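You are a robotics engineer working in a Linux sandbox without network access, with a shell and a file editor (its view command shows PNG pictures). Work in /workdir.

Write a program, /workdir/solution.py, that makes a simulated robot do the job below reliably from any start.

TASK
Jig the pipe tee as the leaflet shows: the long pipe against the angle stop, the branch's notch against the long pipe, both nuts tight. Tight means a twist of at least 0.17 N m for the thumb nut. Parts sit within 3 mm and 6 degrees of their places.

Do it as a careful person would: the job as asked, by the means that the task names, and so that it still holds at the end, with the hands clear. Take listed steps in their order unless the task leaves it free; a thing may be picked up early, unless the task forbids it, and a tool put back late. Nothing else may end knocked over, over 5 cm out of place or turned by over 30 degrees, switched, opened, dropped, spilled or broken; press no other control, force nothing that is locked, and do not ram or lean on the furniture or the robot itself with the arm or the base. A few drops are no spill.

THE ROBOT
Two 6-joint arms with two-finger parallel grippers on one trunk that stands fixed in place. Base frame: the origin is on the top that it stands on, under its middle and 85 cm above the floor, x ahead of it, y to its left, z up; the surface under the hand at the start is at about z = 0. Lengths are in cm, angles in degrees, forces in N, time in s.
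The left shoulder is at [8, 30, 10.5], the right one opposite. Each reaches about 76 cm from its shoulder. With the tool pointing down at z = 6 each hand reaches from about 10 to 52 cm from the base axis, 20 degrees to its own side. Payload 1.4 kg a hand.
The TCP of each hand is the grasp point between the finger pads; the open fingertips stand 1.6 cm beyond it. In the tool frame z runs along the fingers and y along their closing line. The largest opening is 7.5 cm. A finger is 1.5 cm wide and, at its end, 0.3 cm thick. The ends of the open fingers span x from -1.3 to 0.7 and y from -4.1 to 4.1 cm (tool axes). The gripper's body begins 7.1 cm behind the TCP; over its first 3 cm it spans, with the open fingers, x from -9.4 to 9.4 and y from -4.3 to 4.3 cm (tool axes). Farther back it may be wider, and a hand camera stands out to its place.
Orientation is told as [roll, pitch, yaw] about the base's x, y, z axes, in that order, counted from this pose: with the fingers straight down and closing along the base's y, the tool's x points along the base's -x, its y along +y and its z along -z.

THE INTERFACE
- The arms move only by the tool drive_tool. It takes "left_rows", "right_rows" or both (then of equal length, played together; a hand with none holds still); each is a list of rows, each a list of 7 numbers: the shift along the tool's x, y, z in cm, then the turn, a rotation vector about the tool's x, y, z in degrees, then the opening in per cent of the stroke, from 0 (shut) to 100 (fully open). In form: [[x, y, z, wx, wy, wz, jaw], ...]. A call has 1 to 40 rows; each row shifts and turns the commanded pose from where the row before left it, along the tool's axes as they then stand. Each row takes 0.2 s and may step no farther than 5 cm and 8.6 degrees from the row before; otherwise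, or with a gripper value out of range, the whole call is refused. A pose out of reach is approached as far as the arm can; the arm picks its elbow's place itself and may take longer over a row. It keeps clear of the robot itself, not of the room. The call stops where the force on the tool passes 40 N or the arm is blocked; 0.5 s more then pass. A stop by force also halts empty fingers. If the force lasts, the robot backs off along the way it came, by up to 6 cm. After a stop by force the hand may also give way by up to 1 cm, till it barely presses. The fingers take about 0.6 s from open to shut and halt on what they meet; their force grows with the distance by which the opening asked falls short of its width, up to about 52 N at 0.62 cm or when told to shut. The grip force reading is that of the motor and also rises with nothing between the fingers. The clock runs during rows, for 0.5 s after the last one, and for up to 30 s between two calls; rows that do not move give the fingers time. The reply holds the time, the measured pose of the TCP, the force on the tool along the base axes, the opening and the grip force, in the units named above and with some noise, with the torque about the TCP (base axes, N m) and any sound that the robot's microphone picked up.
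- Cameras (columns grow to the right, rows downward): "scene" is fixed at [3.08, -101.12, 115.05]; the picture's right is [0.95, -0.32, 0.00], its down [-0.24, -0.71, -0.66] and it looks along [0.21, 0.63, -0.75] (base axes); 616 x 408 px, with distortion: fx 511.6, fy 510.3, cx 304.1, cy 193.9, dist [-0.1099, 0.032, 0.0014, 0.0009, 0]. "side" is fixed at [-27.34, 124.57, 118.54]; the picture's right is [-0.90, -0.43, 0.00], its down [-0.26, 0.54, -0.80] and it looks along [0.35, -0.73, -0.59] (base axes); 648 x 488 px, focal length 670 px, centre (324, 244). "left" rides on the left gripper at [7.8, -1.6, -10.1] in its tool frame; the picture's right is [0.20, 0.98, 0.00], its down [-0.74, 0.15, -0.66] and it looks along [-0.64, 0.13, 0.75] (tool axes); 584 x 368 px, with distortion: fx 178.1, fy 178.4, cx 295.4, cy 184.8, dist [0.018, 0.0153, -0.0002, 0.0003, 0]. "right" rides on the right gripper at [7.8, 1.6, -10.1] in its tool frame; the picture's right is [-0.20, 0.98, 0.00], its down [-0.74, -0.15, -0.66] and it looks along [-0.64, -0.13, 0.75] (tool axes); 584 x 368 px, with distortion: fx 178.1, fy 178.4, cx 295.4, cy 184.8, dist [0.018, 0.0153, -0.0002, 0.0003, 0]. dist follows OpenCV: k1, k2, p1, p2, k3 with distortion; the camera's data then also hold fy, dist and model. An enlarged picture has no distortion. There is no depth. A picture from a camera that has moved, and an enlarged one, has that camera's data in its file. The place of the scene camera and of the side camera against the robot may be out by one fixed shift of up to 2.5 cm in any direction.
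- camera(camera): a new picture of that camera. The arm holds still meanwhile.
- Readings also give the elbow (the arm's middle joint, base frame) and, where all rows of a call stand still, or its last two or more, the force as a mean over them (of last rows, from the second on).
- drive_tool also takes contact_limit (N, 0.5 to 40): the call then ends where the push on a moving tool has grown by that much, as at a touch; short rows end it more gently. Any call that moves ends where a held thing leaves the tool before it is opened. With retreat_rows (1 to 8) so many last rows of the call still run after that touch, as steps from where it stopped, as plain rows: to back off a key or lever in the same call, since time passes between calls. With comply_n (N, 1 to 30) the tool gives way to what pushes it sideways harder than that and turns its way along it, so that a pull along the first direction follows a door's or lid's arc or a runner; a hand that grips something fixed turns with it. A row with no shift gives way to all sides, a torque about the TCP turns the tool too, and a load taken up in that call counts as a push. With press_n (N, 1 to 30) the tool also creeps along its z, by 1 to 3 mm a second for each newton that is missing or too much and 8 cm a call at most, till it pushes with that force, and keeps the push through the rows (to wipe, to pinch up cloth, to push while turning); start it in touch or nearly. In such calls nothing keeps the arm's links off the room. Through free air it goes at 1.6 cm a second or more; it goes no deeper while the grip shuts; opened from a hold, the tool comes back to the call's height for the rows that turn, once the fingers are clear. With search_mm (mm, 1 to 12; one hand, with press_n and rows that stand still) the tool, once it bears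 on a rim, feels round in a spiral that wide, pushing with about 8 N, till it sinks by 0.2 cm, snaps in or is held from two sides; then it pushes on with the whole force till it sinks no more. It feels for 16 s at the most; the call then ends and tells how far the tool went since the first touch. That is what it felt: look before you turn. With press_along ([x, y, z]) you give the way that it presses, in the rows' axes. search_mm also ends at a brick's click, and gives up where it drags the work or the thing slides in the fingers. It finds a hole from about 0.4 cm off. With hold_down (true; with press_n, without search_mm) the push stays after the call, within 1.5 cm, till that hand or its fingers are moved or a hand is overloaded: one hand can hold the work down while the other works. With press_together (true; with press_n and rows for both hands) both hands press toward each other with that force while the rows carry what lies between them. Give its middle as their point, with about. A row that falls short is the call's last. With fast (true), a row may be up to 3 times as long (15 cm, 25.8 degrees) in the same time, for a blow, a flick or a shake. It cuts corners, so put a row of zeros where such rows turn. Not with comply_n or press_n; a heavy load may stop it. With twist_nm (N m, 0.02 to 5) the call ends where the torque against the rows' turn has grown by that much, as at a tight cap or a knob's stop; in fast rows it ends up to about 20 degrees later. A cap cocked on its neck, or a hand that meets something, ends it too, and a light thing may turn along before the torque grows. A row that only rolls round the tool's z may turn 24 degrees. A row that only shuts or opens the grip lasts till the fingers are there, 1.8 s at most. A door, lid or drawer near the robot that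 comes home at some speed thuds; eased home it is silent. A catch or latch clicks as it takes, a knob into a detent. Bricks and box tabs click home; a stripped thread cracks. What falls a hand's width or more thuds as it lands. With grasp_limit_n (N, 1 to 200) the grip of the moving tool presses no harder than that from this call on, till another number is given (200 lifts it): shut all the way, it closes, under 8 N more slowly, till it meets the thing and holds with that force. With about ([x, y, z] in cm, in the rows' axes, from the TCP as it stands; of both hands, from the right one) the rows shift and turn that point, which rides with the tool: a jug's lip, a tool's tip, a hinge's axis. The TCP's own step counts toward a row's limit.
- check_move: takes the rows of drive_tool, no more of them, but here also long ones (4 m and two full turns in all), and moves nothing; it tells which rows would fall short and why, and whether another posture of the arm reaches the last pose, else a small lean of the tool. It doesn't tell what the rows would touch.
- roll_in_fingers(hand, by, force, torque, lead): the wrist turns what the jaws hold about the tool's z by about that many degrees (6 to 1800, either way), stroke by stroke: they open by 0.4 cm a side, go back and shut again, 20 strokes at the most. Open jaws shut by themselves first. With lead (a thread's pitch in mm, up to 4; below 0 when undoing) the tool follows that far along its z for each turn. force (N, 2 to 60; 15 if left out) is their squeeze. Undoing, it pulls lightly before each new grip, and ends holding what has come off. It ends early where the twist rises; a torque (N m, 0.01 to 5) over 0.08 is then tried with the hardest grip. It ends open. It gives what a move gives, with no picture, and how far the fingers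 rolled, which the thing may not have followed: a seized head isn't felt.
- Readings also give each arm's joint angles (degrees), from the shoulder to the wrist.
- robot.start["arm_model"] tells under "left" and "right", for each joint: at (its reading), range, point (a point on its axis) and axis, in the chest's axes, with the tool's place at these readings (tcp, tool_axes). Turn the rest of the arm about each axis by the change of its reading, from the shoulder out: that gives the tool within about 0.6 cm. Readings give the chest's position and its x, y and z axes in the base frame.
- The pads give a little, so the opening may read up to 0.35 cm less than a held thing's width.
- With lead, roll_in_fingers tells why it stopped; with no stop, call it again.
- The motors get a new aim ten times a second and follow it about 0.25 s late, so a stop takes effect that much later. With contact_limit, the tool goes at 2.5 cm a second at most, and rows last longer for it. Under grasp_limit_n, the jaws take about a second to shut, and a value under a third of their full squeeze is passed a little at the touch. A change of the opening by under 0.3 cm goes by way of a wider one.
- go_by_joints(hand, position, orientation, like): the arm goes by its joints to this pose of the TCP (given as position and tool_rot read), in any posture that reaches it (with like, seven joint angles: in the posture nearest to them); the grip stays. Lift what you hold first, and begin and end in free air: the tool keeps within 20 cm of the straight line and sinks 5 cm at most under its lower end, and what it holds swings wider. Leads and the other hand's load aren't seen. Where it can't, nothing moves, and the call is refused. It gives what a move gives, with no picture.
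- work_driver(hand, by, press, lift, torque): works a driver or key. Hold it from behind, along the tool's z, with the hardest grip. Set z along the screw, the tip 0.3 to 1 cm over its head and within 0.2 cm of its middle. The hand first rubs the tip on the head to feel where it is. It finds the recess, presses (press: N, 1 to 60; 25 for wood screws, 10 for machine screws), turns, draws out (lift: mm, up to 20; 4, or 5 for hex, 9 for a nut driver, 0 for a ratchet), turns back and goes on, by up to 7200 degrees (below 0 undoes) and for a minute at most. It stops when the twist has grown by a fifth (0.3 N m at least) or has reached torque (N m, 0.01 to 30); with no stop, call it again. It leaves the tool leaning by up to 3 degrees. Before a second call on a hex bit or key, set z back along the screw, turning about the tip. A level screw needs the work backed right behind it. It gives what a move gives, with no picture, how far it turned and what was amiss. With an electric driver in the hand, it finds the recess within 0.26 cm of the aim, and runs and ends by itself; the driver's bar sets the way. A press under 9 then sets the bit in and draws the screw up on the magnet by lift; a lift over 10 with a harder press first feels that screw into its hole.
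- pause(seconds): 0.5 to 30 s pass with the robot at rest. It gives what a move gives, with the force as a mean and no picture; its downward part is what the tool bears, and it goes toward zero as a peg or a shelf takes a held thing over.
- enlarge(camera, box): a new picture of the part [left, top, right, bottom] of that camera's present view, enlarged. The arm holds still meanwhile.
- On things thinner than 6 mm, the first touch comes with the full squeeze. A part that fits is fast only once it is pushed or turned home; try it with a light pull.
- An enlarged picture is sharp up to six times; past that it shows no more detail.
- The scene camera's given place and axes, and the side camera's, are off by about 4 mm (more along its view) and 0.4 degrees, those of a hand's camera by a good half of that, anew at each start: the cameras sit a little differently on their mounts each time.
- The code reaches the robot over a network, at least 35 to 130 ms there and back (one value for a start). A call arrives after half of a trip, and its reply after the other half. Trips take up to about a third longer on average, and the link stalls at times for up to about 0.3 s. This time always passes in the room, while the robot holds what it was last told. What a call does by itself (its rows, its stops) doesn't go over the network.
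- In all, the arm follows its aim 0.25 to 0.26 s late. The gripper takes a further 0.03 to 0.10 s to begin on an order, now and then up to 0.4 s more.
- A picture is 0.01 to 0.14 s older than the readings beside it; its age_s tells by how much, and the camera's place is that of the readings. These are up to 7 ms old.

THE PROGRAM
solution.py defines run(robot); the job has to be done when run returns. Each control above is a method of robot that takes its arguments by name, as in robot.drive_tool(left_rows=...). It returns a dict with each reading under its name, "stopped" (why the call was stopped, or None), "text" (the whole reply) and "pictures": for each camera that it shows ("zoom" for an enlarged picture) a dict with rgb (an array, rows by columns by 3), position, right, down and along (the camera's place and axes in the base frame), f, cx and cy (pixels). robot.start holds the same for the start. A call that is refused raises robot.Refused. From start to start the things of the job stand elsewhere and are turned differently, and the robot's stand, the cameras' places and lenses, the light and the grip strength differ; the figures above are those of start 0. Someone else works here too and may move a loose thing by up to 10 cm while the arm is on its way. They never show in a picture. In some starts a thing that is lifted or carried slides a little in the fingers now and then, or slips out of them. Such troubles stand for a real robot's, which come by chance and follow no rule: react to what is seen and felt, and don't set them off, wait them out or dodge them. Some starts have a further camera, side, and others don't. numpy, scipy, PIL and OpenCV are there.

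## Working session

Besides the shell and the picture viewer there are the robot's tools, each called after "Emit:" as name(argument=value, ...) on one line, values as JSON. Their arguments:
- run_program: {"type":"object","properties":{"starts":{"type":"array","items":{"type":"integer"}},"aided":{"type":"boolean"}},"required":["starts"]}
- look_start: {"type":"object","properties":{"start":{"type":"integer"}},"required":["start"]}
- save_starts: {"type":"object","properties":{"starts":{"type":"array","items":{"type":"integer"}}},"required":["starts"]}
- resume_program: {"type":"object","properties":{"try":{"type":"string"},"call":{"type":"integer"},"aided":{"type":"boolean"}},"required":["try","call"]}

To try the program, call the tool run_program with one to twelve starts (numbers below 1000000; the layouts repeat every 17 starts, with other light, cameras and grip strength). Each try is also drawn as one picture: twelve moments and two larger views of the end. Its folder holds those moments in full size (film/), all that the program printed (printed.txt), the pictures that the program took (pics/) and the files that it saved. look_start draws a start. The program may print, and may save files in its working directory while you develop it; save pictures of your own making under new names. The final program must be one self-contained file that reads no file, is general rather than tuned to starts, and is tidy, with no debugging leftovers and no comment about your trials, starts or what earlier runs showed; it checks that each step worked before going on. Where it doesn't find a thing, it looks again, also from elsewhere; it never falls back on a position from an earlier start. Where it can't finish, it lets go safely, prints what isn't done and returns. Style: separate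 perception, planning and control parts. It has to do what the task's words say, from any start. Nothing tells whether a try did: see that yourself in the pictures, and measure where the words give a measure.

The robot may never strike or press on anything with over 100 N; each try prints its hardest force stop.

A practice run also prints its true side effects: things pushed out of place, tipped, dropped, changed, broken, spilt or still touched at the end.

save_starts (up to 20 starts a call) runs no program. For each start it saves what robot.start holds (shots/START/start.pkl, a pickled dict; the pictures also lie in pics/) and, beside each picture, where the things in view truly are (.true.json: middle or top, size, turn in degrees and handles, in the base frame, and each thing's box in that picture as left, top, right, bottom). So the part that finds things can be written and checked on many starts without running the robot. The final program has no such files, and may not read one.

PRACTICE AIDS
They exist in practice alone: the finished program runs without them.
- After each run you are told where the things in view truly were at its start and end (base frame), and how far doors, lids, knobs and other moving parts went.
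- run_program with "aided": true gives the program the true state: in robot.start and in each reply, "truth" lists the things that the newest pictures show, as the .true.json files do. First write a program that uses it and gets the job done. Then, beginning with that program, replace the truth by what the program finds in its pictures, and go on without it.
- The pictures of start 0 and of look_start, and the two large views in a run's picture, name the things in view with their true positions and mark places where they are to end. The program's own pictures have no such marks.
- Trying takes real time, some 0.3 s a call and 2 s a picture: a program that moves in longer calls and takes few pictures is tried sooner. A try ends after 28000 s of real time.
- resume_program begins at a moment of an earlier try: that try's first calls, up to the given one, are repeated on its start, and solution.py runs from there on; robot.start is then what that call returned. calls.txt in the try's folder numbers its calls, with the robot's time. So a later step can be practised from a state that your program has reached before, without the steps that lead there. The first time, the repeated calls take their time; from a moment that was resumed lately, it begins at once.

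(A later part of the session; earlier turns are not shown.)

```bash
cd /workdir; cat src/f_search.py src/g_planning.py
```

```text
class Map:
    """A level grid on which pictures are laid out as seen from above."""

    def __init__(self, low, high, z, cell):
        xs, ys = (np.arange(a, b, cell) for a, b in zip(low[:2], high[:2]))
        self.cell, self.points = cell, np.stack(np.meshgrid(xs, ys, [z], indexing="ij"), -1)[:, :, 0]

    def kernel(self, reach):
        """The offsets (x, y, 0) of the cells around a cell."""
        steps = self.cell * np.arange(-int(reach / self.cell), int(reach / self.cell) + 1)
        return np.stack(np.meshgrid(steps, steps, [0], indexing="ij"), -1)[:, :, 0]

    def best(self, scores):
        index = np.unravel_index(np.argmax(scores), scores.shape)
        return scores[index], self.points[index]


def correlate(image, kernel):
    return cv2.filter2D(image.astype(np.float32), -1, kernel.astype(np.float32), borderType=cv2.BORDER_CONSTANT)


def guess_plate(view, low, high, yaws):
    """The best match (score, pose) for the plate's pattern of dark holes, with its middle within the bounds."""
    chart = Map(np.subtract(low, 20), np.add(high, 20), PLATE_HEIGHT, 0.3)
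    bright, seen = view.sample("bright", chart.points)
    around = cv2.morphologyEx(bright, cv2.MORPH_CLOSE, cv2.getStructuringElement(cv2.MORPH_ELLIPSE, (9, 9)))
    spots = ramp(cv2.blur(around - bright, (3, 3)), 0.2, 0.7) * ramp(around, -1.7, -1.2) * seen
    spots = cv2.GaussianBlur(cv2.dilate(spots, np.ones((2, 2))), (0, 0), 1.0) - cv2.blur(spots, (17, 17))
    grid = lattice(PITCH * (np.arange(6) - 2.5), PITCH * (np.arange(8) - 3.5), [0])
    weights = np.where(np.all(np.abs(grid) < (10, 15, 1), 1), 1.0, -0.5)
    within = np.all((chart.points[..., :2] >= low[:2]) & (chart.points[..., :2] <= high[:2]), -1)
    best = (-np.inf, None)
    for yaw in yaws:
        kernel = np.zeros((151, 151))
        kernel[tuple(np.round(apply(spin(Z, yaw), grid)[:, :2] / chart.cell + 75).astype(int).T)] = weights
        score, point = chart.best(correlate(spots, kernel) * within)
        if score > best[0]:
            best = (score, moved(spin(Z, yaw), point))
    return best


def plate_guesses(view, tool, leans, low, high, yaws):
    """Poses at which the plate may appear to a hand's camera that leans by so many degrees, the likeliest first."""
    guesses = []
    for lean in lattice(leans, leans, [0]):
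        error = swung(np.eye(4), tool[:3, 3], rot(lean * DEG))
        score, pose = guess_plate(view.placed(error @ view.pose), low, high, yaws)
        guesses.append((score, inverse(error) @ pose))
    return [pose for score, pose in sorted(guesses, key=lambda guess: -guess[0])]


def fit_plate(view, plate, tool, hiders=(), afresh=False):
    """Where the plate appears to a hand's camera; afresh, with no trust in the camera's pose."""
    starts, reaches = [plate], (0.5, 0.2, 0.1)
    if afresh:
        yaws = np.arctan2(plate[1, 0], plate[0, 0]) / DEG + np.arange(-6, 7, 3)
        starts = plate_guesses(view, tool, np.arange(-7.5, 8, 3), plate[:2, 3] - 7, plate[:2, 3] + 7, yaws)[:5]
        reaches = (1.2, 0.8, 0.5, 0.25, 0.1)
    prior = prior_information((0.8, 0.8, 0.8, 3, 3, 3))
    fits = [fit_shape([view], PLATE, start, "bright", prior, reaches, tool[:3, 3], hiders) for start in starts]
    return max(fits, key=lambda fit: fit.support)


def find_plate(view, tool):
    """Roughly the plate's pose, but for a half turn, if it is anywhere in the view of a hand's camera."""
    ahead = view.on_level(view.centre * [1, 0.6], PLATE_HEIGHT)[:2]
    guess = plate_guesses(view, tool, (-4, 0, 4), ahead - 30, ahead + 30, np.arange(0, 180, 4))[0]
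    fit = fit_plate(view, levelled(guess, PLATE_HEIGHT), tool, afresh=True)
    note("found", fit.support, fit.count, fit.pose[:3, 3], fit.pose[:3, 0])
    return levelled(fit.pose, PLATE_HEIGHT) if fit.support > 0.55 and fit.count > 300 else None


def orient_plate(views, plate):
    """The plate's pose or that half a turn from it, whichever has the studs where the views show them."""
    prior = prior_information((0.05, 0.05, 0.05, 0.2, 0.2, 0.2))
    supports = [fit_shape(views, PLATE_MARKS, pose, "bright", prior, (0.2,)).support for pose in plate @ HALF_TURNS]
    note("orient", supports)
    return plate @ HALF_TURNS[np.argmax(supports)]


def find_boards(views, low, high):
    """The poses of the wooden boards that the views show within the bounds."""
    chart = Map(low, high, 1.8, 0.5)
    total, wood = 1e-3, 0.0
    for view in views:
        share, seen = view.sample("wood", chart.points)
        weight = seen / norm(chart.points - view.eye) ** 2 * 400
        total, wood = total + weight, wood + weight * (share + 0.4 * view.sample("steel", chart.points)[0] - 0.5)
    wood /= np.maximum(total, 0.2)
    boards, offsets = [], chart.kernel(18)
    while len(boards) < 3:
        guesses = []
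        for yaw in range(0, 180, 4):
            inside = np.all(np.abs(apply(spin(Z, -yaw), offsets)) < (10, 13, 1), -1)
            score, point = chart.best(correlate(wood, inside / inside.sum()))
            guesses.append((score, moved(spin(Z, yaw), point)))
        score, pose = max(guesses, key=lambda guess: guess[0])
        if score < 0.08:
            break
        close = sorted(views, key=lambda view: -view.in_sight(apply(pose, BOARD.points)).sum() / norm(view.eye - pose[:3, 3]))
        prior = prior_information((2.5, 2.5, 0.3, 0.01, 0.01, 8))
        fits = [fit_shape(close[:6], BOARD, pose @ spin(Z, yaw), "wood", prior, (3.0, 2.0, 1.2, 0.6, 0.3))
                for yaw in (0, -10, 10, 90)]
        note("board", score, [round(fit.support, 2) for fit in fits])
        boards.append(max(fits, key=lambda fit: fit.support).pose)
        wood[np.all(np.abs(apply(inverse(boards[-1]), chart.points)) < (12, 15, 5), -1)] = -0.5
    return boards


class Hull:
    """For each colour and each cell of a block of space, how well the views agree that the cell has that colour."""

    CELL, HEIGHT, PAD = 0.5, 11.0, 30

    def __init__(self, views, low, high, colours, slabs):
        axes = [np.arange(a, b, self.CELL) for a, b in zip((*low[:2], 0.25), (*high[:2], self.HEIGHT))]
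        grid = np.stack(np.meshgrid(*axes, indexing="ij"), -1).astype(np.float32)
        self.origin = grid[0, 0, 0]
        total, sums = np.zeros(grid.shape[:3]), {colour: np.zeros(grid.shape[:3]) for colour in colours}
        low_down = grid[:, :, :int(PLATE_HEIGHT / self.CELL)]
        for view in views:
            pixels, depth = view.project(grid.reshape(len(grid), -1, 3))
            weight = (view.read(view.free(), pixels) * (depth > 2)).reshape(total.shape)
            weight *= np.maximum(view.eye[2] - grid[..., 2], 0) * 400 / norm(grid - view.eye) ** 3
            shown = weight[:, :, :low_down.shape[2]]
            for slab in slabs:
                near = (shown > 0) & np.all((low_down > slab.low - 5) & (low_down < slab.high + [5, 5, 0]), -1)
                shown[near] *= ~slab.blocks(view.eye, low_down[near], -0.2)
            total += weight
            for colour in colours:
                sums[colour] += weight * view.read(view.colour(colour), pixels).reshape(total.shape)
        self.shares = {colour: (sums[colour] / (total + 0.15)).astype(np.float32) ** 2 for colour in colours}

    def guesses(self, kind):
        """Poses at which a part of this kind fills its colour's cells, with their scores, the best first."""
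        share = self.shares[kind.colour]
        stands_out = ndimage.gaussian_filter(share, 1.0) - ndimage.gaussian_filter(share, 4.0)
        cells = np.argwhere(stands_out > max(0.03, np.partition(stands_out.ravel(), -5000)[-5000]))
        if not len(cells):
            return np.zeros(0), np.zeros((0, 4, 4))
        padded = np.pad(share, self.PAD)
        strides = np.array(padded.strides) // padded.itemsize
        anchor, points, weights = kind.shape.probes
        scores, poses = [], []
        for turn in kind.attitudes:
            offsets = np.round(apply(turn, points - anchor) / self.CELL).astype(int) @ strides
            score = padded.ravel()[((cells + self.PAD) @ strides)[:, None] + offsets] @ weights
            tried = moved(turn, self.origin + cells * self.CELL - apply(turn, anchor))
            lowest = tried[:, 2, 3] + apply(turn, kind.shape.corners)[:, 2].min()
            score *= (lowest > -0.5) * (1 - 0.6 * ramp(lowest, 3.5, 7))
            best = np.argsort(-score)[:200]
            scores.append(score[best])
            poses.append(tried[best])
        scores, poses = np.concatenate(scores), np.concatenate(poses)
        order = np.argsort(-scores)
        return scores[order], poses[order]


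def colour_fill(view, kind, pose, hiders):
    """How much of a part's picture has the part's colour."""
    core = apply(pose, kind.shape.core)
    core = core[view.in_sight(core, hiders)]
    return view.sample(kind.colour, core)[0].mean() if len(core) else 0.0


def best_views(views, kind, pose, hiders, count=4):
    """The views that show a part best."""
    core = apply(pose, kind.shape.core[:40])
    merits = [view.in_sight(core, hiders).mean() ** 2 * (view.eye - core[0])[2] / norm(view.eye - core[0]) ** 2
              for view in views]
    return [views[i] for i in np.argsort(merits)[::-1][:count] if merits[i] > 0.15 * max(merits)]


def examine(views, kind, pose, hiders):
    """Fit a part near a guessed pose to several views; gives how convincing that is, and the pose."""
    if not views:
        return 0.0, pose
    pivot = apply(pose, kind.middle)
    prior = prior_information((0.6, 0.6, 0.4, 4, 4, 8)) + kind.stiffness(pose)
    pose = fit_shape(views, kind.shape, pose, kind.colour, prior, (0.9, 0.6, 0.4), pivot, hiders).pose
    prior = prior_information((0.15, 0.15, 0.15, 1, 1, 1))
    fits = [fit_shape([view], kind.shape, pose, kind.colour, prior, (0.35, 0.15), pivot, hiders) for view in views]
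    merits = [fit.support * (0.5 + 0.5 * colour_fill(view, kind, fit.pose, hiders)) for fit, view in zip(fits, views)]
    counts = np.array([fit.count for fit in fits])
    return counts @ merits / max(counts.sum(), 0.6 * len(kind.shape.points)), pose


def find_parts(views, hull, kind, count, scene):
    """Up to so many parts of a kind that the scene does not hold yet, and the places of doubtful ones."""
    scores, poses = hull.guesses(kind)
    middles, found, doubtful = apply(poses, kind.middle), [], []

    def vacant(poses):
        core = apply(poses, kind.shape.core[:30])
        taken = [solid for part in scene.parts + [part for _, part in found] for solid in part.solids()]
        return ~overlap(core, scene.slabs(), -0.4) & ~overlap(core, taken, 0.4)

    left = scores > 0.06
    for _ in range(count + 3):
        left[left] = vacant(poses[left])
        if not left.any() or sum(merit > 0.6 for merit, _ in found) >= count:
            break
        first = np.argmax(left)
        near = norm(middles - middles[first]) < 2.5
        hiders = nearby(scene.slabs() + scene.uprights(), middles[first], 16)
        chosen, tried = best_views(views, kind, poses[first], hiders), []
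        for rest in kind.rests:
            rivals = left & near & (scores > 0.7 * scores[first]) & (poses[:, 2, :3] @ rest[2, :3] > 0.999)
            for _ in range(3):
                if rivals.any():
                    guess = poses[np.argmax(rivals)]
                    merit, pose = examine(chosen, kind, guess, hiders)
                    tried.append((merit * vacant(pose), pose))
                    rivals[rivals] = np.minimum(*(kind.unlike(poses[rivals], one) for one in (guess, pose))) > 1.3
        merit, pose = max(tried, key=lambda item: item[0])
        note("guess", kind, scores[first], np.array([t[0] for t in tried]).max().round(2), apply(pose, kind.middle))
        if merit > 0.42:
            found.append((merit, Part(kind, pose)))
        else:
            doubtful.append(middles[first])
        left &= ~near
    return [part for _, part in sorted(found, key=lambda item: -item[0])[:count]], doubtful


def follow(view, kind, pose, starts, prior, pivot, hiders):
    """Fit a part that is believed to be at a pose to one view, trying the other starts if it is not quite there."""
    close, wide = (0.35, 0.2, 0.1), (0.9, 0.55, 0.3, 0.15, 0.1)
    best = first = None
    for start, reaches in [(pose, close), (pose, wide)] + [(start, wide) for start in starts]:
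        fit = fit_shape([view], kind.shape, start, kind.colour, prior + kind.stiffness(start), reaches, pivot, hiders)
        first = first or fit
        merit = fit.support * (0.5 + 0.5 * colour_fill(view, kind, fit.pose, hiders))
        merit *= min(fit.count / max(0.9 * first.count, 25), 1)
        if best is None or merit > best[0] + (0.02 if start is pose else 0.06):
            best = (merit, fit.pose, fit)
        if best[0] > 0.6 and reaches is wide:
            break
    note("part", "%.2f" % best[0], kind, view, pose, best[2])
    return best[:2]


def follow_loose(view, scene, part):
    """How convincingly a view shows a part that lies near its last place, and its pose."""
    hiders = nearby(scene.slabs() + scene.uprights(part), part.middle, 16)
    pose = part.kind.laid_flat(part.pose)
    starts = [moved(pose, offset) for offset in ring(1.2, 0, count=4)]
    return follow(view, part.kind, pose, starts, prior_information((0.8, 0.8, 0.2, 0.7, 0.7, 8)), part.middle, hiders)


def follow_held(view, scene, part, tool, hold):
    """How convincingly a view shows a part in the fingers, where it may have slid, and its pose."""
    slides = [spin(Y, angle) for angle in (-28, -14, 14, 28)] + [shift(x=-1), shift(x=1), shift(z=0.8)]
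    prior = prior_information((0.3, 0.12, 0.2, 0.7, 4, 0.7), tool)
    hiders = nearby(scene.slabs() + scene.uprights(part), tool[:3, 3], 16)
    return follow(view, part.kind, tool @ hold, [tool @ slide @ hold for slide in slides], prior, tool[:3, 3], hiders)


# ============================================================================
# Planning
# ============================================================================

def aimed(base, positions, tilt, roll=0.0, lean=0.0):
    """Tool poses that face away from an arm's base: tilted outward, leant sideways, rolled (degrees)."""
    positions = np.asarray(positions, float)
    heading = np.arctan2(positions[..., 1] - base[1], positions[..., 0] - base[0])
    turn = rotations(Z, heading) @ rotations(Y, -tilt * DEG) @ rotations(X, lean * DEG) @ rotations(Z, roll * DEG)
    return frame(turn @ TOOL_DOWN, positions)


def stepped(start, goal, stride):
    """Tool poses on the straight way to a goal, one for each row of a move."""
    twist = difference(goal, start)
    count = int(np.ceil(max(norm(twist[:3]) / stride, norm(twist[3:]) / (7 * DEG), 1e-3)))
    return [nudge(start, twist * (i + 1) / count) for i in range(count)]


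class Space:
    """The room that one arm has to move in."""

    ROOMY = 2.0              # more clearance than this makes no difference
    UNKNOWN_HEIGHT = 7.5     # loose things that have not been seen are taken to be lower than this
    FURNITURE_HEIGHT = 22.0  # and so is whatever stands close around the work area
    BORDER = 6.0             # how far the hand may stick out of the work area

    def __init__(self, scene, arm, without=None):
        self.arm = arm
        self.solids = scene.slabs() + scene.uprights(without or arm.held) + arm.obstacles(not without)
        known = [slab.corners for slab in scene.slabs()] + [[part.middle for part in scene.parts]]
        known += [ring(12, 0, *one.calibration.base[:2]) for one in (arm, arm.partner)]
        self.bounds = ConvexHull(np.concatenate([points for points in known if len(points)])[:, :2]).equations

    def clearance(self, points, allowance):
        """For each row of points, the least room that any has beyond its allowance."""
        flat = points.reshape(-1, 3)
        room = np.minimum(flat[:, 2], self.ROOMY + 1)
        low, high = flat.min(0) - self.ROOMY - 1, flat.max(0) + self.ROOMY + 1
        for solid in self.solids:
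            if np.all(solid.low < high) and np.all(solid.high > low):
                near = np.nonzero(flat[:, 2] < solid.high[2] + self.ROOMY + 1)[0]
                for axis in (1, 0):
                    along = flat[near, axis]
                    near = near[(along > solid.low[axis] - self.ROOMY - 1) & (along < solid.high[axis] + self.ROOMY + 1)]
                room[near] = np.minimum(room[near], solid.distance(flat[near]))
        return np.minimum((room.reshape(points.shape[:-1]) - allowance).min(-1), self.ROOMY)

    def excursion(self, points):
        """For each row of points, how far the low ones stick out of the area in which the job's things stand."""
        beyond = (points[..., ::3, :2] @ self.bounds[:, :2].T + self.bounds[:, 2]).max(-1)
        return (beyond - 2 * np.maximum(points[..., ::3, 2] - self.FURNITURE_HEIGHT, 0)).max(-1)

    def arm_clearance(self, points, joints):
        """For each row of points, the room to the arm's own upper arm."""
        link = inverse(self.arm.shoulder(joints))
        local = points[..., ::3, :] @ np.swapaxes(link[..., :3, :3], -1, -2) + link[..., None, :3, 3]
        return self.arm.upper_arm.distance(local).min(-1) - 1.0

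    def room(self, tools, joints):
        """For the hand as it is, with what it holds, at each pose: its clearance, lowest height and excursion."""
        points, allowance = self.arm.outline()
        points = apply(tools, points)
        clearance = np.minimum(self.clearance(points, allowance), self.arm_clearance(points, joints))
        return clearance, points[..., 2].min(-1), self.excursion(points)


def tucked(arm, heading):
    """Joint angles for the arm drawn in and facing a heading, with a wide view of the table before it."""
    base = arm.kinematics.base
    return arm.kinematics.solve(aimed(base, base + rot(heading * Z) @ [17, 0, 21.5], 20))[0]


def raised(arm, tool, height):
    """Joint angles for the tool raised by a height, tilted outward as little as the wrist needs for that."""
    outward = unit((tool[:3, 3] - arm.calibration.base) * [1, 1, 0])
    top = moved(tool, height * Z)
    joints, margins = arm.solve(swung(top, top[:3, 3], rotations(np.cross(outward, Z), np.arange(0, 60, 2.5) * DEG)))
    return joints[np.argmax(np.minimum(margins, 3))]


def detours(arm, goal):
    """Lists of postures to go by on the way to a goal, the shortest ways first."""
    heights = (0, 3, 6, 10, 15)
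    ups = [{height: [raised(arm, tool, height)] if height else [] for height in heights} for tool in (arm.tool, goal)]
    for first, last in sorted(itertools.product(heights, repeat=2), key=sum):
        yield ups[0][first] + ups[1][last]
    random = np.random.default_rng(0)
    for first, last in random.choice(heights[1:], (80, 2)):
        middle = (ups[0][first][0] + ups[1][last][0]) / 2 + random.normal(0, (15, 12, 12, 12, 8, 50)) * DEG
        if arm.kinematics.margin(middle) > 3:
            yield ups[0][first] + [middle] + ups[1][last]


def plan_path(space, end):
    """A row of tool poses from where the arm is to a posture that keeps clear of things, or the best that there is."""
    arm = space.arm
    goal = arm.forward(end)
    best = (-np.inf, None)
    for detour in detours(arm, goal):
        corners = [arm.joints, *(arm.kinematics.eased(joints, 4) for joints in detour), end]
        legs = [np.linspace(a, b, 40, endpoint=False) for a, b in zip(corners, corners[1:])]
        joints = paced(arm, np.r_[np.concatenate(legs), [end]])
        tools = arm.forward(np.r_[joints[:1], arm.kinematics.eased(joints[1:], 2)])
        room, lowest, excursion = space.room(tools, joints)
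        away = [tools[:, :3, 3] - tools[i, :3, 3] for i in (0, -1)]
        needed = np.min([room[i] - 0.15 + 0.2 * norm(offset) for i, offset in zip((0, -1), away)], 0)
        floor = np.min([lowest[i] - 1.0 + 0.8 * norm(offset[:, :2]) for i, offset in zip((0, -1), away)], 0)
        spare = min((room - np.minimum(needed, 1.6)).min(), (lowest - np.minimum(floor, space.UNKNOWN_HEIGHT)).min(),
                    (max(space.BORDER, excursion[0], excursion[-1]) + 1 - excursion.max()) / 3)
        if spare > best[0]:
            best = (spare, tools)
        if spare >= 0:
            break
    if best[0] < 0:  # DEV
        note("path", best[0], arm.tool[:3, 3], goal[:3, 3])  # DEV
    if best[0] < -1.0:
        raise Trouble("no free path")
    return best[1]


def paced(arm, joints):
    """Postures along a dense path, one for each row of a move: within a row's limits, and slow at both ends."""
    tools = arm.forward(joints)
    distance, angle = gap(tools[1:], tools[:-1])
    rows = np.r_[0, np.cumsum(np.maximum(distance / 3.0, angle / 7.8) + 1e-6)]
    count = int(np.ceil(rows[-1])) + 2
    speeds = np.minimum(np.minimum(np.arange(count), np.arange(count)[::-1]) * 0.35 + 0.35, 1)
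    marks = np.r_[0, np.cumsum(speeds)] * rows[-1] / speeds.sum()
    return np.stack([np.interp(marks, rows, column) for column in joints.T], -1)


def plan_views(space, targets, count, seed=0, heights=(13, 20), taken=()):
    """Postures from which the hand's camera sees the target points well and from different sides."""
    arm, random = space.arm, np.random.default_rng(seed)
    size = 2500
    positions = targets.mean(0) + random.uniform(-24, 24, (size, 3))
    positions[:, 2] = random.uniform(*heights, size)
    tools = aimed(arm.calibration.base, positions, *random.uniform((-10, -100, -22), (35, 100, 22), (size, 3)).T)
    joints, margins = arm.solve(tools)
    tools, joints = tools[margins > 5], joints[margins > 5]
    if not len(tools):
        return []
    cameras = tools @ arm.mount
    local = apply(inverse(cameras), targets)
    pixels = local[..., :2] / np.maximum(local[..., 2:], 0.05) * arm.view.focal + arm.view.centre
    height = cameras[:, None, 2, 3] - targets[:, 2]
    quality = arm.view.read(cv2.erode(arm.view.free(), np.ones((25, 25))), pixels) * (local[..., 2] > 2)
    quality = quality * np.sqrt(np.maximum(height, 0)) / norm(local) ** 1.5
    keep = np.argsort(-quality.sum(1))[:400]
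    room, _, excursion = space.room(tools[keep], joints[keep])
    fits = (room > 1.5) & (excursion < space.BORDER - 2)
    joints, cameras, quality = (array[keep[fits]] for array in (joints, cameras, quality))
    if not len(joints):
        return []
    for row, link, camera in zip(quality, inverse(arm.shoulder(joints)), cameras):
        row *= ~arm.upper_arm.blocks(apply(link, camera[:3, 3]), apply(link, targets), 0.5)
    need, chosen = np.ones_like(quality), []
    for eye in taken:
        need *= 1 - 0.8 * np.exp(-(norm(cameras[:, None, :3, 3] - eye) / 10) ** 2)
    for _ in range(count):
        best = np.argmax((quality * need).sum(1))
        chosen.append(best)
        apart = (norm(cameras[:, :3, 3] - cameras[best, :3, 3]) / 16) ** 2 + (norm(joints - joints[best]) / 2.0) ** 2
        need *= 1 - ramp(quality[best], 0, 0.7 * quality.max()) * (0.35 + 0.65 * np.exp(-apart))[:, None]
    order, at = [], arm.joints
    while chosen:
        order.append(min(chosen, key=lambda i: np.abs(joints[i] - at).max()))
        chosen.remove(order[-1])
        at = joints[order[-1]]
    return list(joints[order])
```

```bash
cd /workdir; cat src/h_routes.py src/i_control.py
```

```text
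def approach_line(tools):
    """The way along which open fingers leave a grasp: as nearly upward as their closing line allows."""
    closing = tools[..., :3, 1]
    return np.where(np.abs(closing[..., 2:]) < 0.7, unit(Z - closing * closing[..., 2:]), -tools[..., :3, 2])


class Spot:
    """A pose at which a part is taken up or put down, with a cost for each arm, each twin of the pose and each grasp.

    The costs tell at first only how well the arms reach; the room for the hand is checked where a route needs it.
    """

    SPARES = np.array([2.2, 1.4, 0.8, 0.5])  # by how much the fingers may open beyond the part's width
    SPARE_COSTS = {"take": np.array([0, 0.3, 1.0, 3.0]), "seat": np.array([0, 0, 0.1, 0.4])}

    def __init__(self, spaces, kind, pose, grasps, rise=3.0, use="take"):
        self.spaces, self.kind, self.rise, self.use = spaces, kind, rise, use
        self.poses, self.widths = pose @ kind.symmetries, grasps[1]
        self.tools = self.poses[:, None] @ grasps[0]
        self.costs = np.array([self.reach_costs(space.arm) for space in spaces])
        self.openings = np.zeros(self.costs.shape)
        self.least = self.costs.min(1)

    def reach_costs(self, arm):
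        camera_height = self.tools[..., 2, :3] @ arm.mount[:3, 3]
        tried = (self.tools[..., 2, 2] < 0.05) & (camera_height > 1.0)
        tools = self.tools[tried]
        joints, margins = arm.solve(tools)
        margins[margins > 3] = np.minimum(margins[margins > 3], arm.solve(moved(tools[margins > 3], self.rise * Z))[1])
        tilt, stretch = np.arccos(np.minimum(-tools[:, 2, 2], 1)), norm(tools[:, :2, 3] - arm.calibration.base[:2])
        costs = np.full(tried.shape, np.inf)
        costs[tried] = np.where(margins > 3, (tilt / 0.9) ** 2 + 1.2 * ramp(margins, 12, 3) + 2.5 * ramp(stretch, 42, 62)
                                + 1.5 * ramp(camera_height[tried], 8, 1) + 2 * tools[:, 2, 1] ** 2, np.inf)
        return costs

    def entry(self, arm, grasp):
        return arm, np.argmin(self.costs[arm, :, grasp]), grasp

    def check(self, arm, grasp):
        """Add the cost of tight room to a grasp and those next to it; tells whether that had been done before."""
        if self.openings[self.entry(arm, grasp)]:
            return True
        near = np.abs(np.arange(len(self.widths)) - grasp) < 6
        twins, grasps = np.nonzero(np.isfinite(self.costs[arm]) & (self.openings[arm] == 0) & near)
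        space, tools = self.spaces[arm], self.tools[twins, grasps]
        ways = approach_line(tools)
        poses = np.stack([tools, moved(tools, 1.2 * ways), moved(tools, 3 * ways)], 1)
        room, joints = np.zeros((len(tools), len(self.SPARES))), space.arm.solve(tools)[0]
        for i, spare in enumerate(self.SPARES):
            left = room.max(1) < 0.7
            points = GRIPPER.points(np.minimum(self.widths[grasps[left]] + spare, GRIPPER.STROKE))
            if left.any():
                points = points[:, None] @ np.swapaxes(poses[left, :, :3, :3], -1, -2) + poses[left, :, None, :3, 3]
                room[left, i] = np.minimum(space.clearance(points, GRIPPER.allowance).min(1),
                                           space.arm_clearance(points[:, 0], joints[left]))
        costs = np.where(room > 0.1, 2.0 * ramp(room, 0.7, 0.1) ** 2 + self.SPARE_COSTS[self.use], np.inf)
        self.costs[arm, twins, grasps] += costs.min(1)
        self.openings[arm, twins, grasps] = self.widths[grasps] + self.SPARES[costs.argmin(1)]
        self.least = self.costs.min(1)
        return False


class Stance:
    """How an arm holds a part at a spot: the part's pose, the grasp, its width and the fingers' opening around it."""

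    def __init__(self, spot, arm, grasp):
        entry = spot.entry(arm, grasp)
        self.arm, self.use, self.rise = spot.spaces[arm].arm, spot.use, spot.rise
        self.pose, self.opening, self.width = spot.poses[entry[1]], spot.openings[entry], spot.widths[grasp]
        self.grasp = inverse(self.pose) @ spot.tools[entry[1:]]


def staging_poses(scene, part, rests, count):
    """Poses on the plate at which a part stands clear of holes and of other things."""
    random, kind = np.random.default_rng(0), part.kind
    others = scene.uprights(part)
    holes = np.array(HOLES + list(STUDS))
    poses = []
    for rest in rests:
        places = random.uniform((-9, -14, 0), (9, 14, 0), (4000, 3))
        local = moved(spin(Z, random.uniform(0, 360, len(places))), places) @ rest
        lowest = apply(rest, kind.shape.corners)[:, 2] < 0.05
        feet = apply(local, kind.shape.corners[lowest])[..., :2]
        firm = np.all(np.abs(feet) < (9.7, 14.7), (1, 2)) & (norm(feet[:, :, None] - holes).min((1, 2)) > 1.15)
        tried = scene.plate @ local[firm][:8 * count]
        room = np.min([solid.distance(apply(tried, kind.shape.skin[::3])).min(1) for solid in others], 0)
        poses += list(tried[room > 1.5][:count])
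    return poses


def cheapest_route(sources, stages, seat, grasp_costs, most_legs):
    """The cheapest chain of (spot, arm, grasp), two for each carry, from one of the sources to the seat."""
    LEG = 3.0
    while True:
        first = np.array([spot.least for spot in sources])
        between = np.array([spot.least for spot in stages]).reshape((-1,) + seat.least.shape)
        onward = [seat.least + grasp_costs]  # for each way of holding the part: the cost of the rest of the way
        resting = [None]
        for _ in range(most_legs - 1 if stages else 0):
            resting.append((between + onward[-1]).min((1, 2)) + LEG)
            onward.append((between + resting[-1][:, None, None]).min(0) + grasp_costs)
        totals = first + np.array(onward)[:, None]
        legs, source, *hold = np.unravel_index(np.argmin(totals), totals.shape)
        if not np.isfinite(totals.min()):
            return np.inf, []
        route = [(sources[source], *hold)]
        for leg in range(legs, 0, -1):
            stage = np.argmin(between[:, hold[0], hold[1]] + resting[leg])
            route.append((stages[stage], *hold))
            hold = np.unravel_index(np.argmin(between[stage] + onward[leg - 1]), seat.least.shape)
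            route.append((stages[stage], *hold))
        route.append((seat, *hold))
        if all([spot.check(arm, grasp) for spot, arm, grasp in route]):
            return totals.min(), route


def plan_carry(arms, scene, part, step):
    """The cost of getting a part to its seat, and the stances at both ends of the first carry on that way."""
    kind, holder = part.kind, next((arm for arm in arms if arm.held is part), None)
    spaces = [Space(scene, arm, part) for arm in arms]
    grasps = kind.grasps
    if holder:
        actual = (inverse(holder.hold), holder.reading("opening"), 0.0)
        grasps = [np.concatenate([column, [value]]) for column, value in zip(grasps, actual)]
    source = Spot(spaces, kind, scene.settled(part), grasps)
    if holder:
        source.costs[:], source.openings[:] = np.inf, GRIPPER.STROKE
        source.costs[arms.index(holder), 0, -1] = 0.0
        source.least = source.costs.min(1)
    seat = Spot(spaces, kind, scene.plate @ step.seat, grasps, step.entry + 2.0, "seat")
    if holder:
        seat.costs[1 - arms.index(holder):][:1, :, -1] = np.inf
    cost, route = cheapest_route([source], [], seat, grasps[2], 1)
    stages = []
    for enough, rests, count in ((6.0, kind.rests[:1], 60), (14.0, kind.rests[1:], 40), (np.inf, kind.rests, 150)):
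        if cost >= enough and kind.colour != "steel":
            stages += [Spot(spaces, kind, pose, grasps) for pose in staging_poses(scene, part, rests, count)]
            cost, route = cheapest_route([source], stages, seat, grasps[2], 3)
    note("route", kind, cost, [(spot.spaces[arm].arm.hand, spot.costs[spot.entry(arm, grasp)].round(1)) for spot, arm, grasp in route])
    return cost, [Stance(*entry) for entry in route[:2]]


# ============================================================================
# Control
# ============================================================================

class Link:
    """The robot's controls, with the latest readings."""

    def __init__(self, robot):
        self.robot, self.readings = robot, dict(robot.start)
        self.cameras = dict(robot.start["pictures"])

    def call(self, control, **arguments):
        try:
            reply = getattr(self.robot, control)(**arguments)
        except self.robot.Refused as refusal:
            raise Trouble(f"{control} was refused: {refusal}") from None
        self.readings.update(reply)
        return reply

    def picture(self, camera, pose=None, points=None):
        """A new picture; with points, enlarged to the part that shows them from the camera's pose."""
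        first = self.cameras[camera]
        size = np.array(first["rgb"].shape[1::-1])
        if points is not None:
            local = apply(inverse(told_pose(first) if pose is None else pose), points)
            local[:, 2] = np.maximum(local[:, 2], 0.3 * norm(local[:, :2]) + 0.1)
            distortion = np.array(first.get("dist", np.zeros(5)), float)
            pixels = cv2.projectPoints(local, np.zeros(3), np.zeros(3), camera_matrix(first), distortion)[0][:, 0]
            low, high = np.clip(pixels.min(0), 0, size), np.clip(pixels.max(0), 0, size)
            extent = size * np.clip(((high - low) / size).max(), 0.17, 1)
            if extent[0] < 0.85 * size[0]:
                corner = np.clip((low + high - extent) / 2, 0, size - extent)
                box_ = [int(value) for value in np.r_[corner, corner + extent]]
                return self.call("enlarge", camera=camera, box=box_)["pictures"]["zoom"]
        return self.call("camera", camera=camera)["pictures"][camera]


class Arm:
    """One arm with its hand and camera. Poses are true poses in the world frame."""

    def __init__(self, link, hand):
        start = link.readings
        self.link, self.hand = link, hand
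        self.kinematics = Kinematics(start["arm_model"][hand], np.array(start["chest position"]))
        self.calibration = Calibration(self.kinematics)
        self.mount = inverse(reading_pose(start, hand)) @ told_pose(link.cameras[hand])
        self.view = View(link.cameras[hand], self.mount, GRIPPER.solids(GRIPPER.STROKE))
        shoulder, elbow = self.kinematics.points[1:3]
        self.upper_arm = drum(4.5, -4, norm(elbow - shoulder) + 4).at(frame(turn_between(Z, elbow - shoulder), shoulder))
        self.jaw = GRIPPER.STROKE  # the opening that is asked for
        self.partner, self.parked = None, False
        self.held = self.hold = None  # the part in the fingers, and its pose in the tool's frame

    def reading(self, name):
        return np.array(self.link.readings[f"{self.hand}_{name}"])

    @property
    def load(self):
        return self.held.kind.mass if self.held else 0.0

    @property
    def joints(self):
        return self.kinematics.solve(reading_pose(self.link.readings, self.hand))[0]

    @property
    def tool(self):
        return self.forward(self.joints)

    @property
    def camera(self):
        return self.tool @ self.calibration.camera_seat @ self.mount

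    def forward(self, joints):
        return self.calibration.tool(joints, self.load)

    def shoulder(self, joints):
        """The displacement of the upper arm from the model's reference posture."""
        calibration = self.calibration
        return calibration.stand(calibration.values) @ self.kinematics.links(joints + calibration.values[:6])[1]

    def solve(self, tools):
        return self.calibration.joints(tools, self.load)

    def outline(self):
        """Points of the hand and of what it holds in the tool's frame, and the clearance that each needs."""
        if not self.held:
            return GRIPPER.points(self.jaw), GRIPPER.allowance
        skin = apply(self.hold, self.held.kind.shape.skin)
        return np.r_[GRIPPER.points(self.reading("opening")), skin], np.r_[GRIPPER.allowance, np.zeros(len(skin))]

    def obstacles(self, with_hand):
        """The robot's own solids that this hand has to keep clear of."""
        other = self.partner
        pillars = [drum(4.5, 0, 13, *self.calibration.base[:2]), drum(13, 0, 45, *other.calibration.base[:2])]
        trunk = apply(self.calibration.stand(self.calibration.values), np.zeros(3))[:2]
        pillars += [drum(5.5, 0, 10, *trunk), drum(2.5, 10, 45, *trunk)]
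        return pillars + with_hand * [Solid(apply(other.tool, GRIPPER.points(GRIPPER.STROKE)[::7]))]

    def drive(self, tools, **options):
        """Move through the poses, one row each; tells why the move was stopped, if it was."""
        readings = self.kinematics.forward(np.r_[[self.joints], self.solve(np.asarray(tools))[0]])
        steps = difference(inverse(readings[:-1]) @ readings[1:], np.eye(4)) / [1, 1, 1, DEG, DEG, DEG]
        rows = np.c_[steps, np.full(len(steps), 100 * self.jaw / GRIPPER.STROKE)].tolist()
        for first in range(0, len(rows), 40):
            stopped = self.link.call("drive_tool", **{self.hand + "_rows": rows[first:first + 40]}, **options)["stopped"]
            if stopped:
                return stopped
        return None

    def line(self, goal, stride=1.5, **options):
        """Move straight to the goal, by at most stride a row."""
        return self.drive(stepped(self.tool, goal, stride), **options)

    def heading(self, tool):
        x, y, _ = tool[:3, 3] - self.calibration.base
        return np.arctan2(y, x)

    def posture(self, tool):
        joints, margin = self.solve(tool)
        if margin < 0:
            raise Trouble(f"a pose is out of the {self.hand} arm's reach")
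        return joints

    def park(self, scene):
        """Draw the arm in and turn it aside, out of the way of the other arm."""
        if not self.parked:
            self.travel(scene, tucked(self, self.heading(self.tool)))
            self.travel(scene, tucked(self, np.sign(self.kinematics.base[1]) * 80 * DEG))
            self.parked = True

    def visit(self, scene, joints):
        """Take a posture in the work area, with the other arm out of the way."""
        self.partner.park(scene)
        if self.parked:
            self.parked = False
            self.travel(scene, tucked(self, self.heading(self.forward(joints))))
        self.travel(scene, joints)

    def travel(self, scene, joints):
        """Go to a posture through free air."""
        for _ in range(2):
            stopped = self.drive(plan_path(Space(scene, self), joints)[1:])
            distance, angle = gap(self.tool, self.forward(joints))
            if distance < 2 and angle < 5:
                return
        raise Trouble(f"the {self.hand} hand did not get to its goal ({stopped})")

    def still(self, count=1, **options):
        """Rows that leave the tool where it is; the options may press or search with it."""
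        rows = [[0] * 6 + [100 * self.jaw / GRIPPER.STROKE]] * count
        return self.link.call("drive_tool", **{self.hand + "_rows": rows}, **options)

    def open(self, opening):
        self.jaw = float(np.clip(opening, 0, GRIPPER.STROKE))
        self.still()

    def shut(self, force=50):
        """Shut the fingers; gives the width that they stop at."""
        self.jaw = 0.0
        self.still(grasp_limit_n=force)
        for _ in range(3):
            width = self.reading("opening")
            self.still(2)
            if abs(self.reading("opening") - width) < 0.04:
                break
        return self.reading("opening")

    def alight(self, goal, way=Z, tolerance=0.07):
        """Come to a pose exactly: always from the same side, so that the joints' friction leaves the same lag."""
        for turn in range(4):
            miss = difference(goal, self.tool)
            if norm(np.cross(miss[:3], way)) < tolerance and abs(miss[:3] @ way) < 0.25 and norm(miss[3:]) < 0.6 * DEG:
                break
            aim = nudge(goal, -0.35 * miss) if norm(miss[:3]) < 0.3 and turn else goal
            back = moved(aim, 0.8 * way)
            self.drive(stepped(self.tool, back, 1.0) + [back] + stepped(back, aim, 0.3))
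            note("alight", difference(goal, self.tool) / [1, 1, 1, DEG, DEG, DEG])

    def feel(self, goal, force):
        """Move slowly towards a goal until something firm is in the way; gives the distance that is left."""
        way = unit(goal[:3, 3] - self.tool[:3, 3])
        left = np.inf
        for _ in range(4):
            before, stopped = left, self.line(goal, 0.4, contact_limit=force)
            left = (goal[:3, 3] - self.tool[:3, 3]) @ way
            note("feel", "%.2f" % left, self.reading("contact_force"), bool(stopped))
            if not stopped or left < 0.1 or left > before - 0.12:
                break
        return left

    def look(self, points=None):
        picture = self.link.picture(self.hand, self.camera, points)
        hand = [solid.at(self.tool) for solid in GRIPPER.solids(self.reading("opening"))]
        return View(picture, self.camera, hand + [self.upper_arm.at(self.shoulder(self.joints))])

    def sight_plate(self, scene, view):
        """Improve the calibration by a picture of the plate; gives the view with its camera's pose put right."""
        tool = self.tool @ self.calibration.camera_seat
        hiders = [solid for part in scene.parts if part is not self.held for solid in part.solids()]
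        if self.held:
            hiders += [solid.at(self.tool @ self.hold) for solid in self.held.kind.shape.solids]
        known = len(self.calibration.sightings)
        fit = fit_plate(view, scene.plate, tool, hiders, afresh=known < 2)
        if fit.support < 0.65 and 2 <= known < 6:
            fit = fit_plate(view, scene.plate, tool, hiders, afresh=True)
        note("plate", self, view, fit)
        if fit.support < (0.6 if known < 6 else 0.45) or fit.count < (150 if known < 6 else 50):
            return None
        self.calibration.learn(self.joints, self.load, scene.plate @ inverse(fit.pose) @ tool, fit.information)
        return view.placed(self.camera)
```

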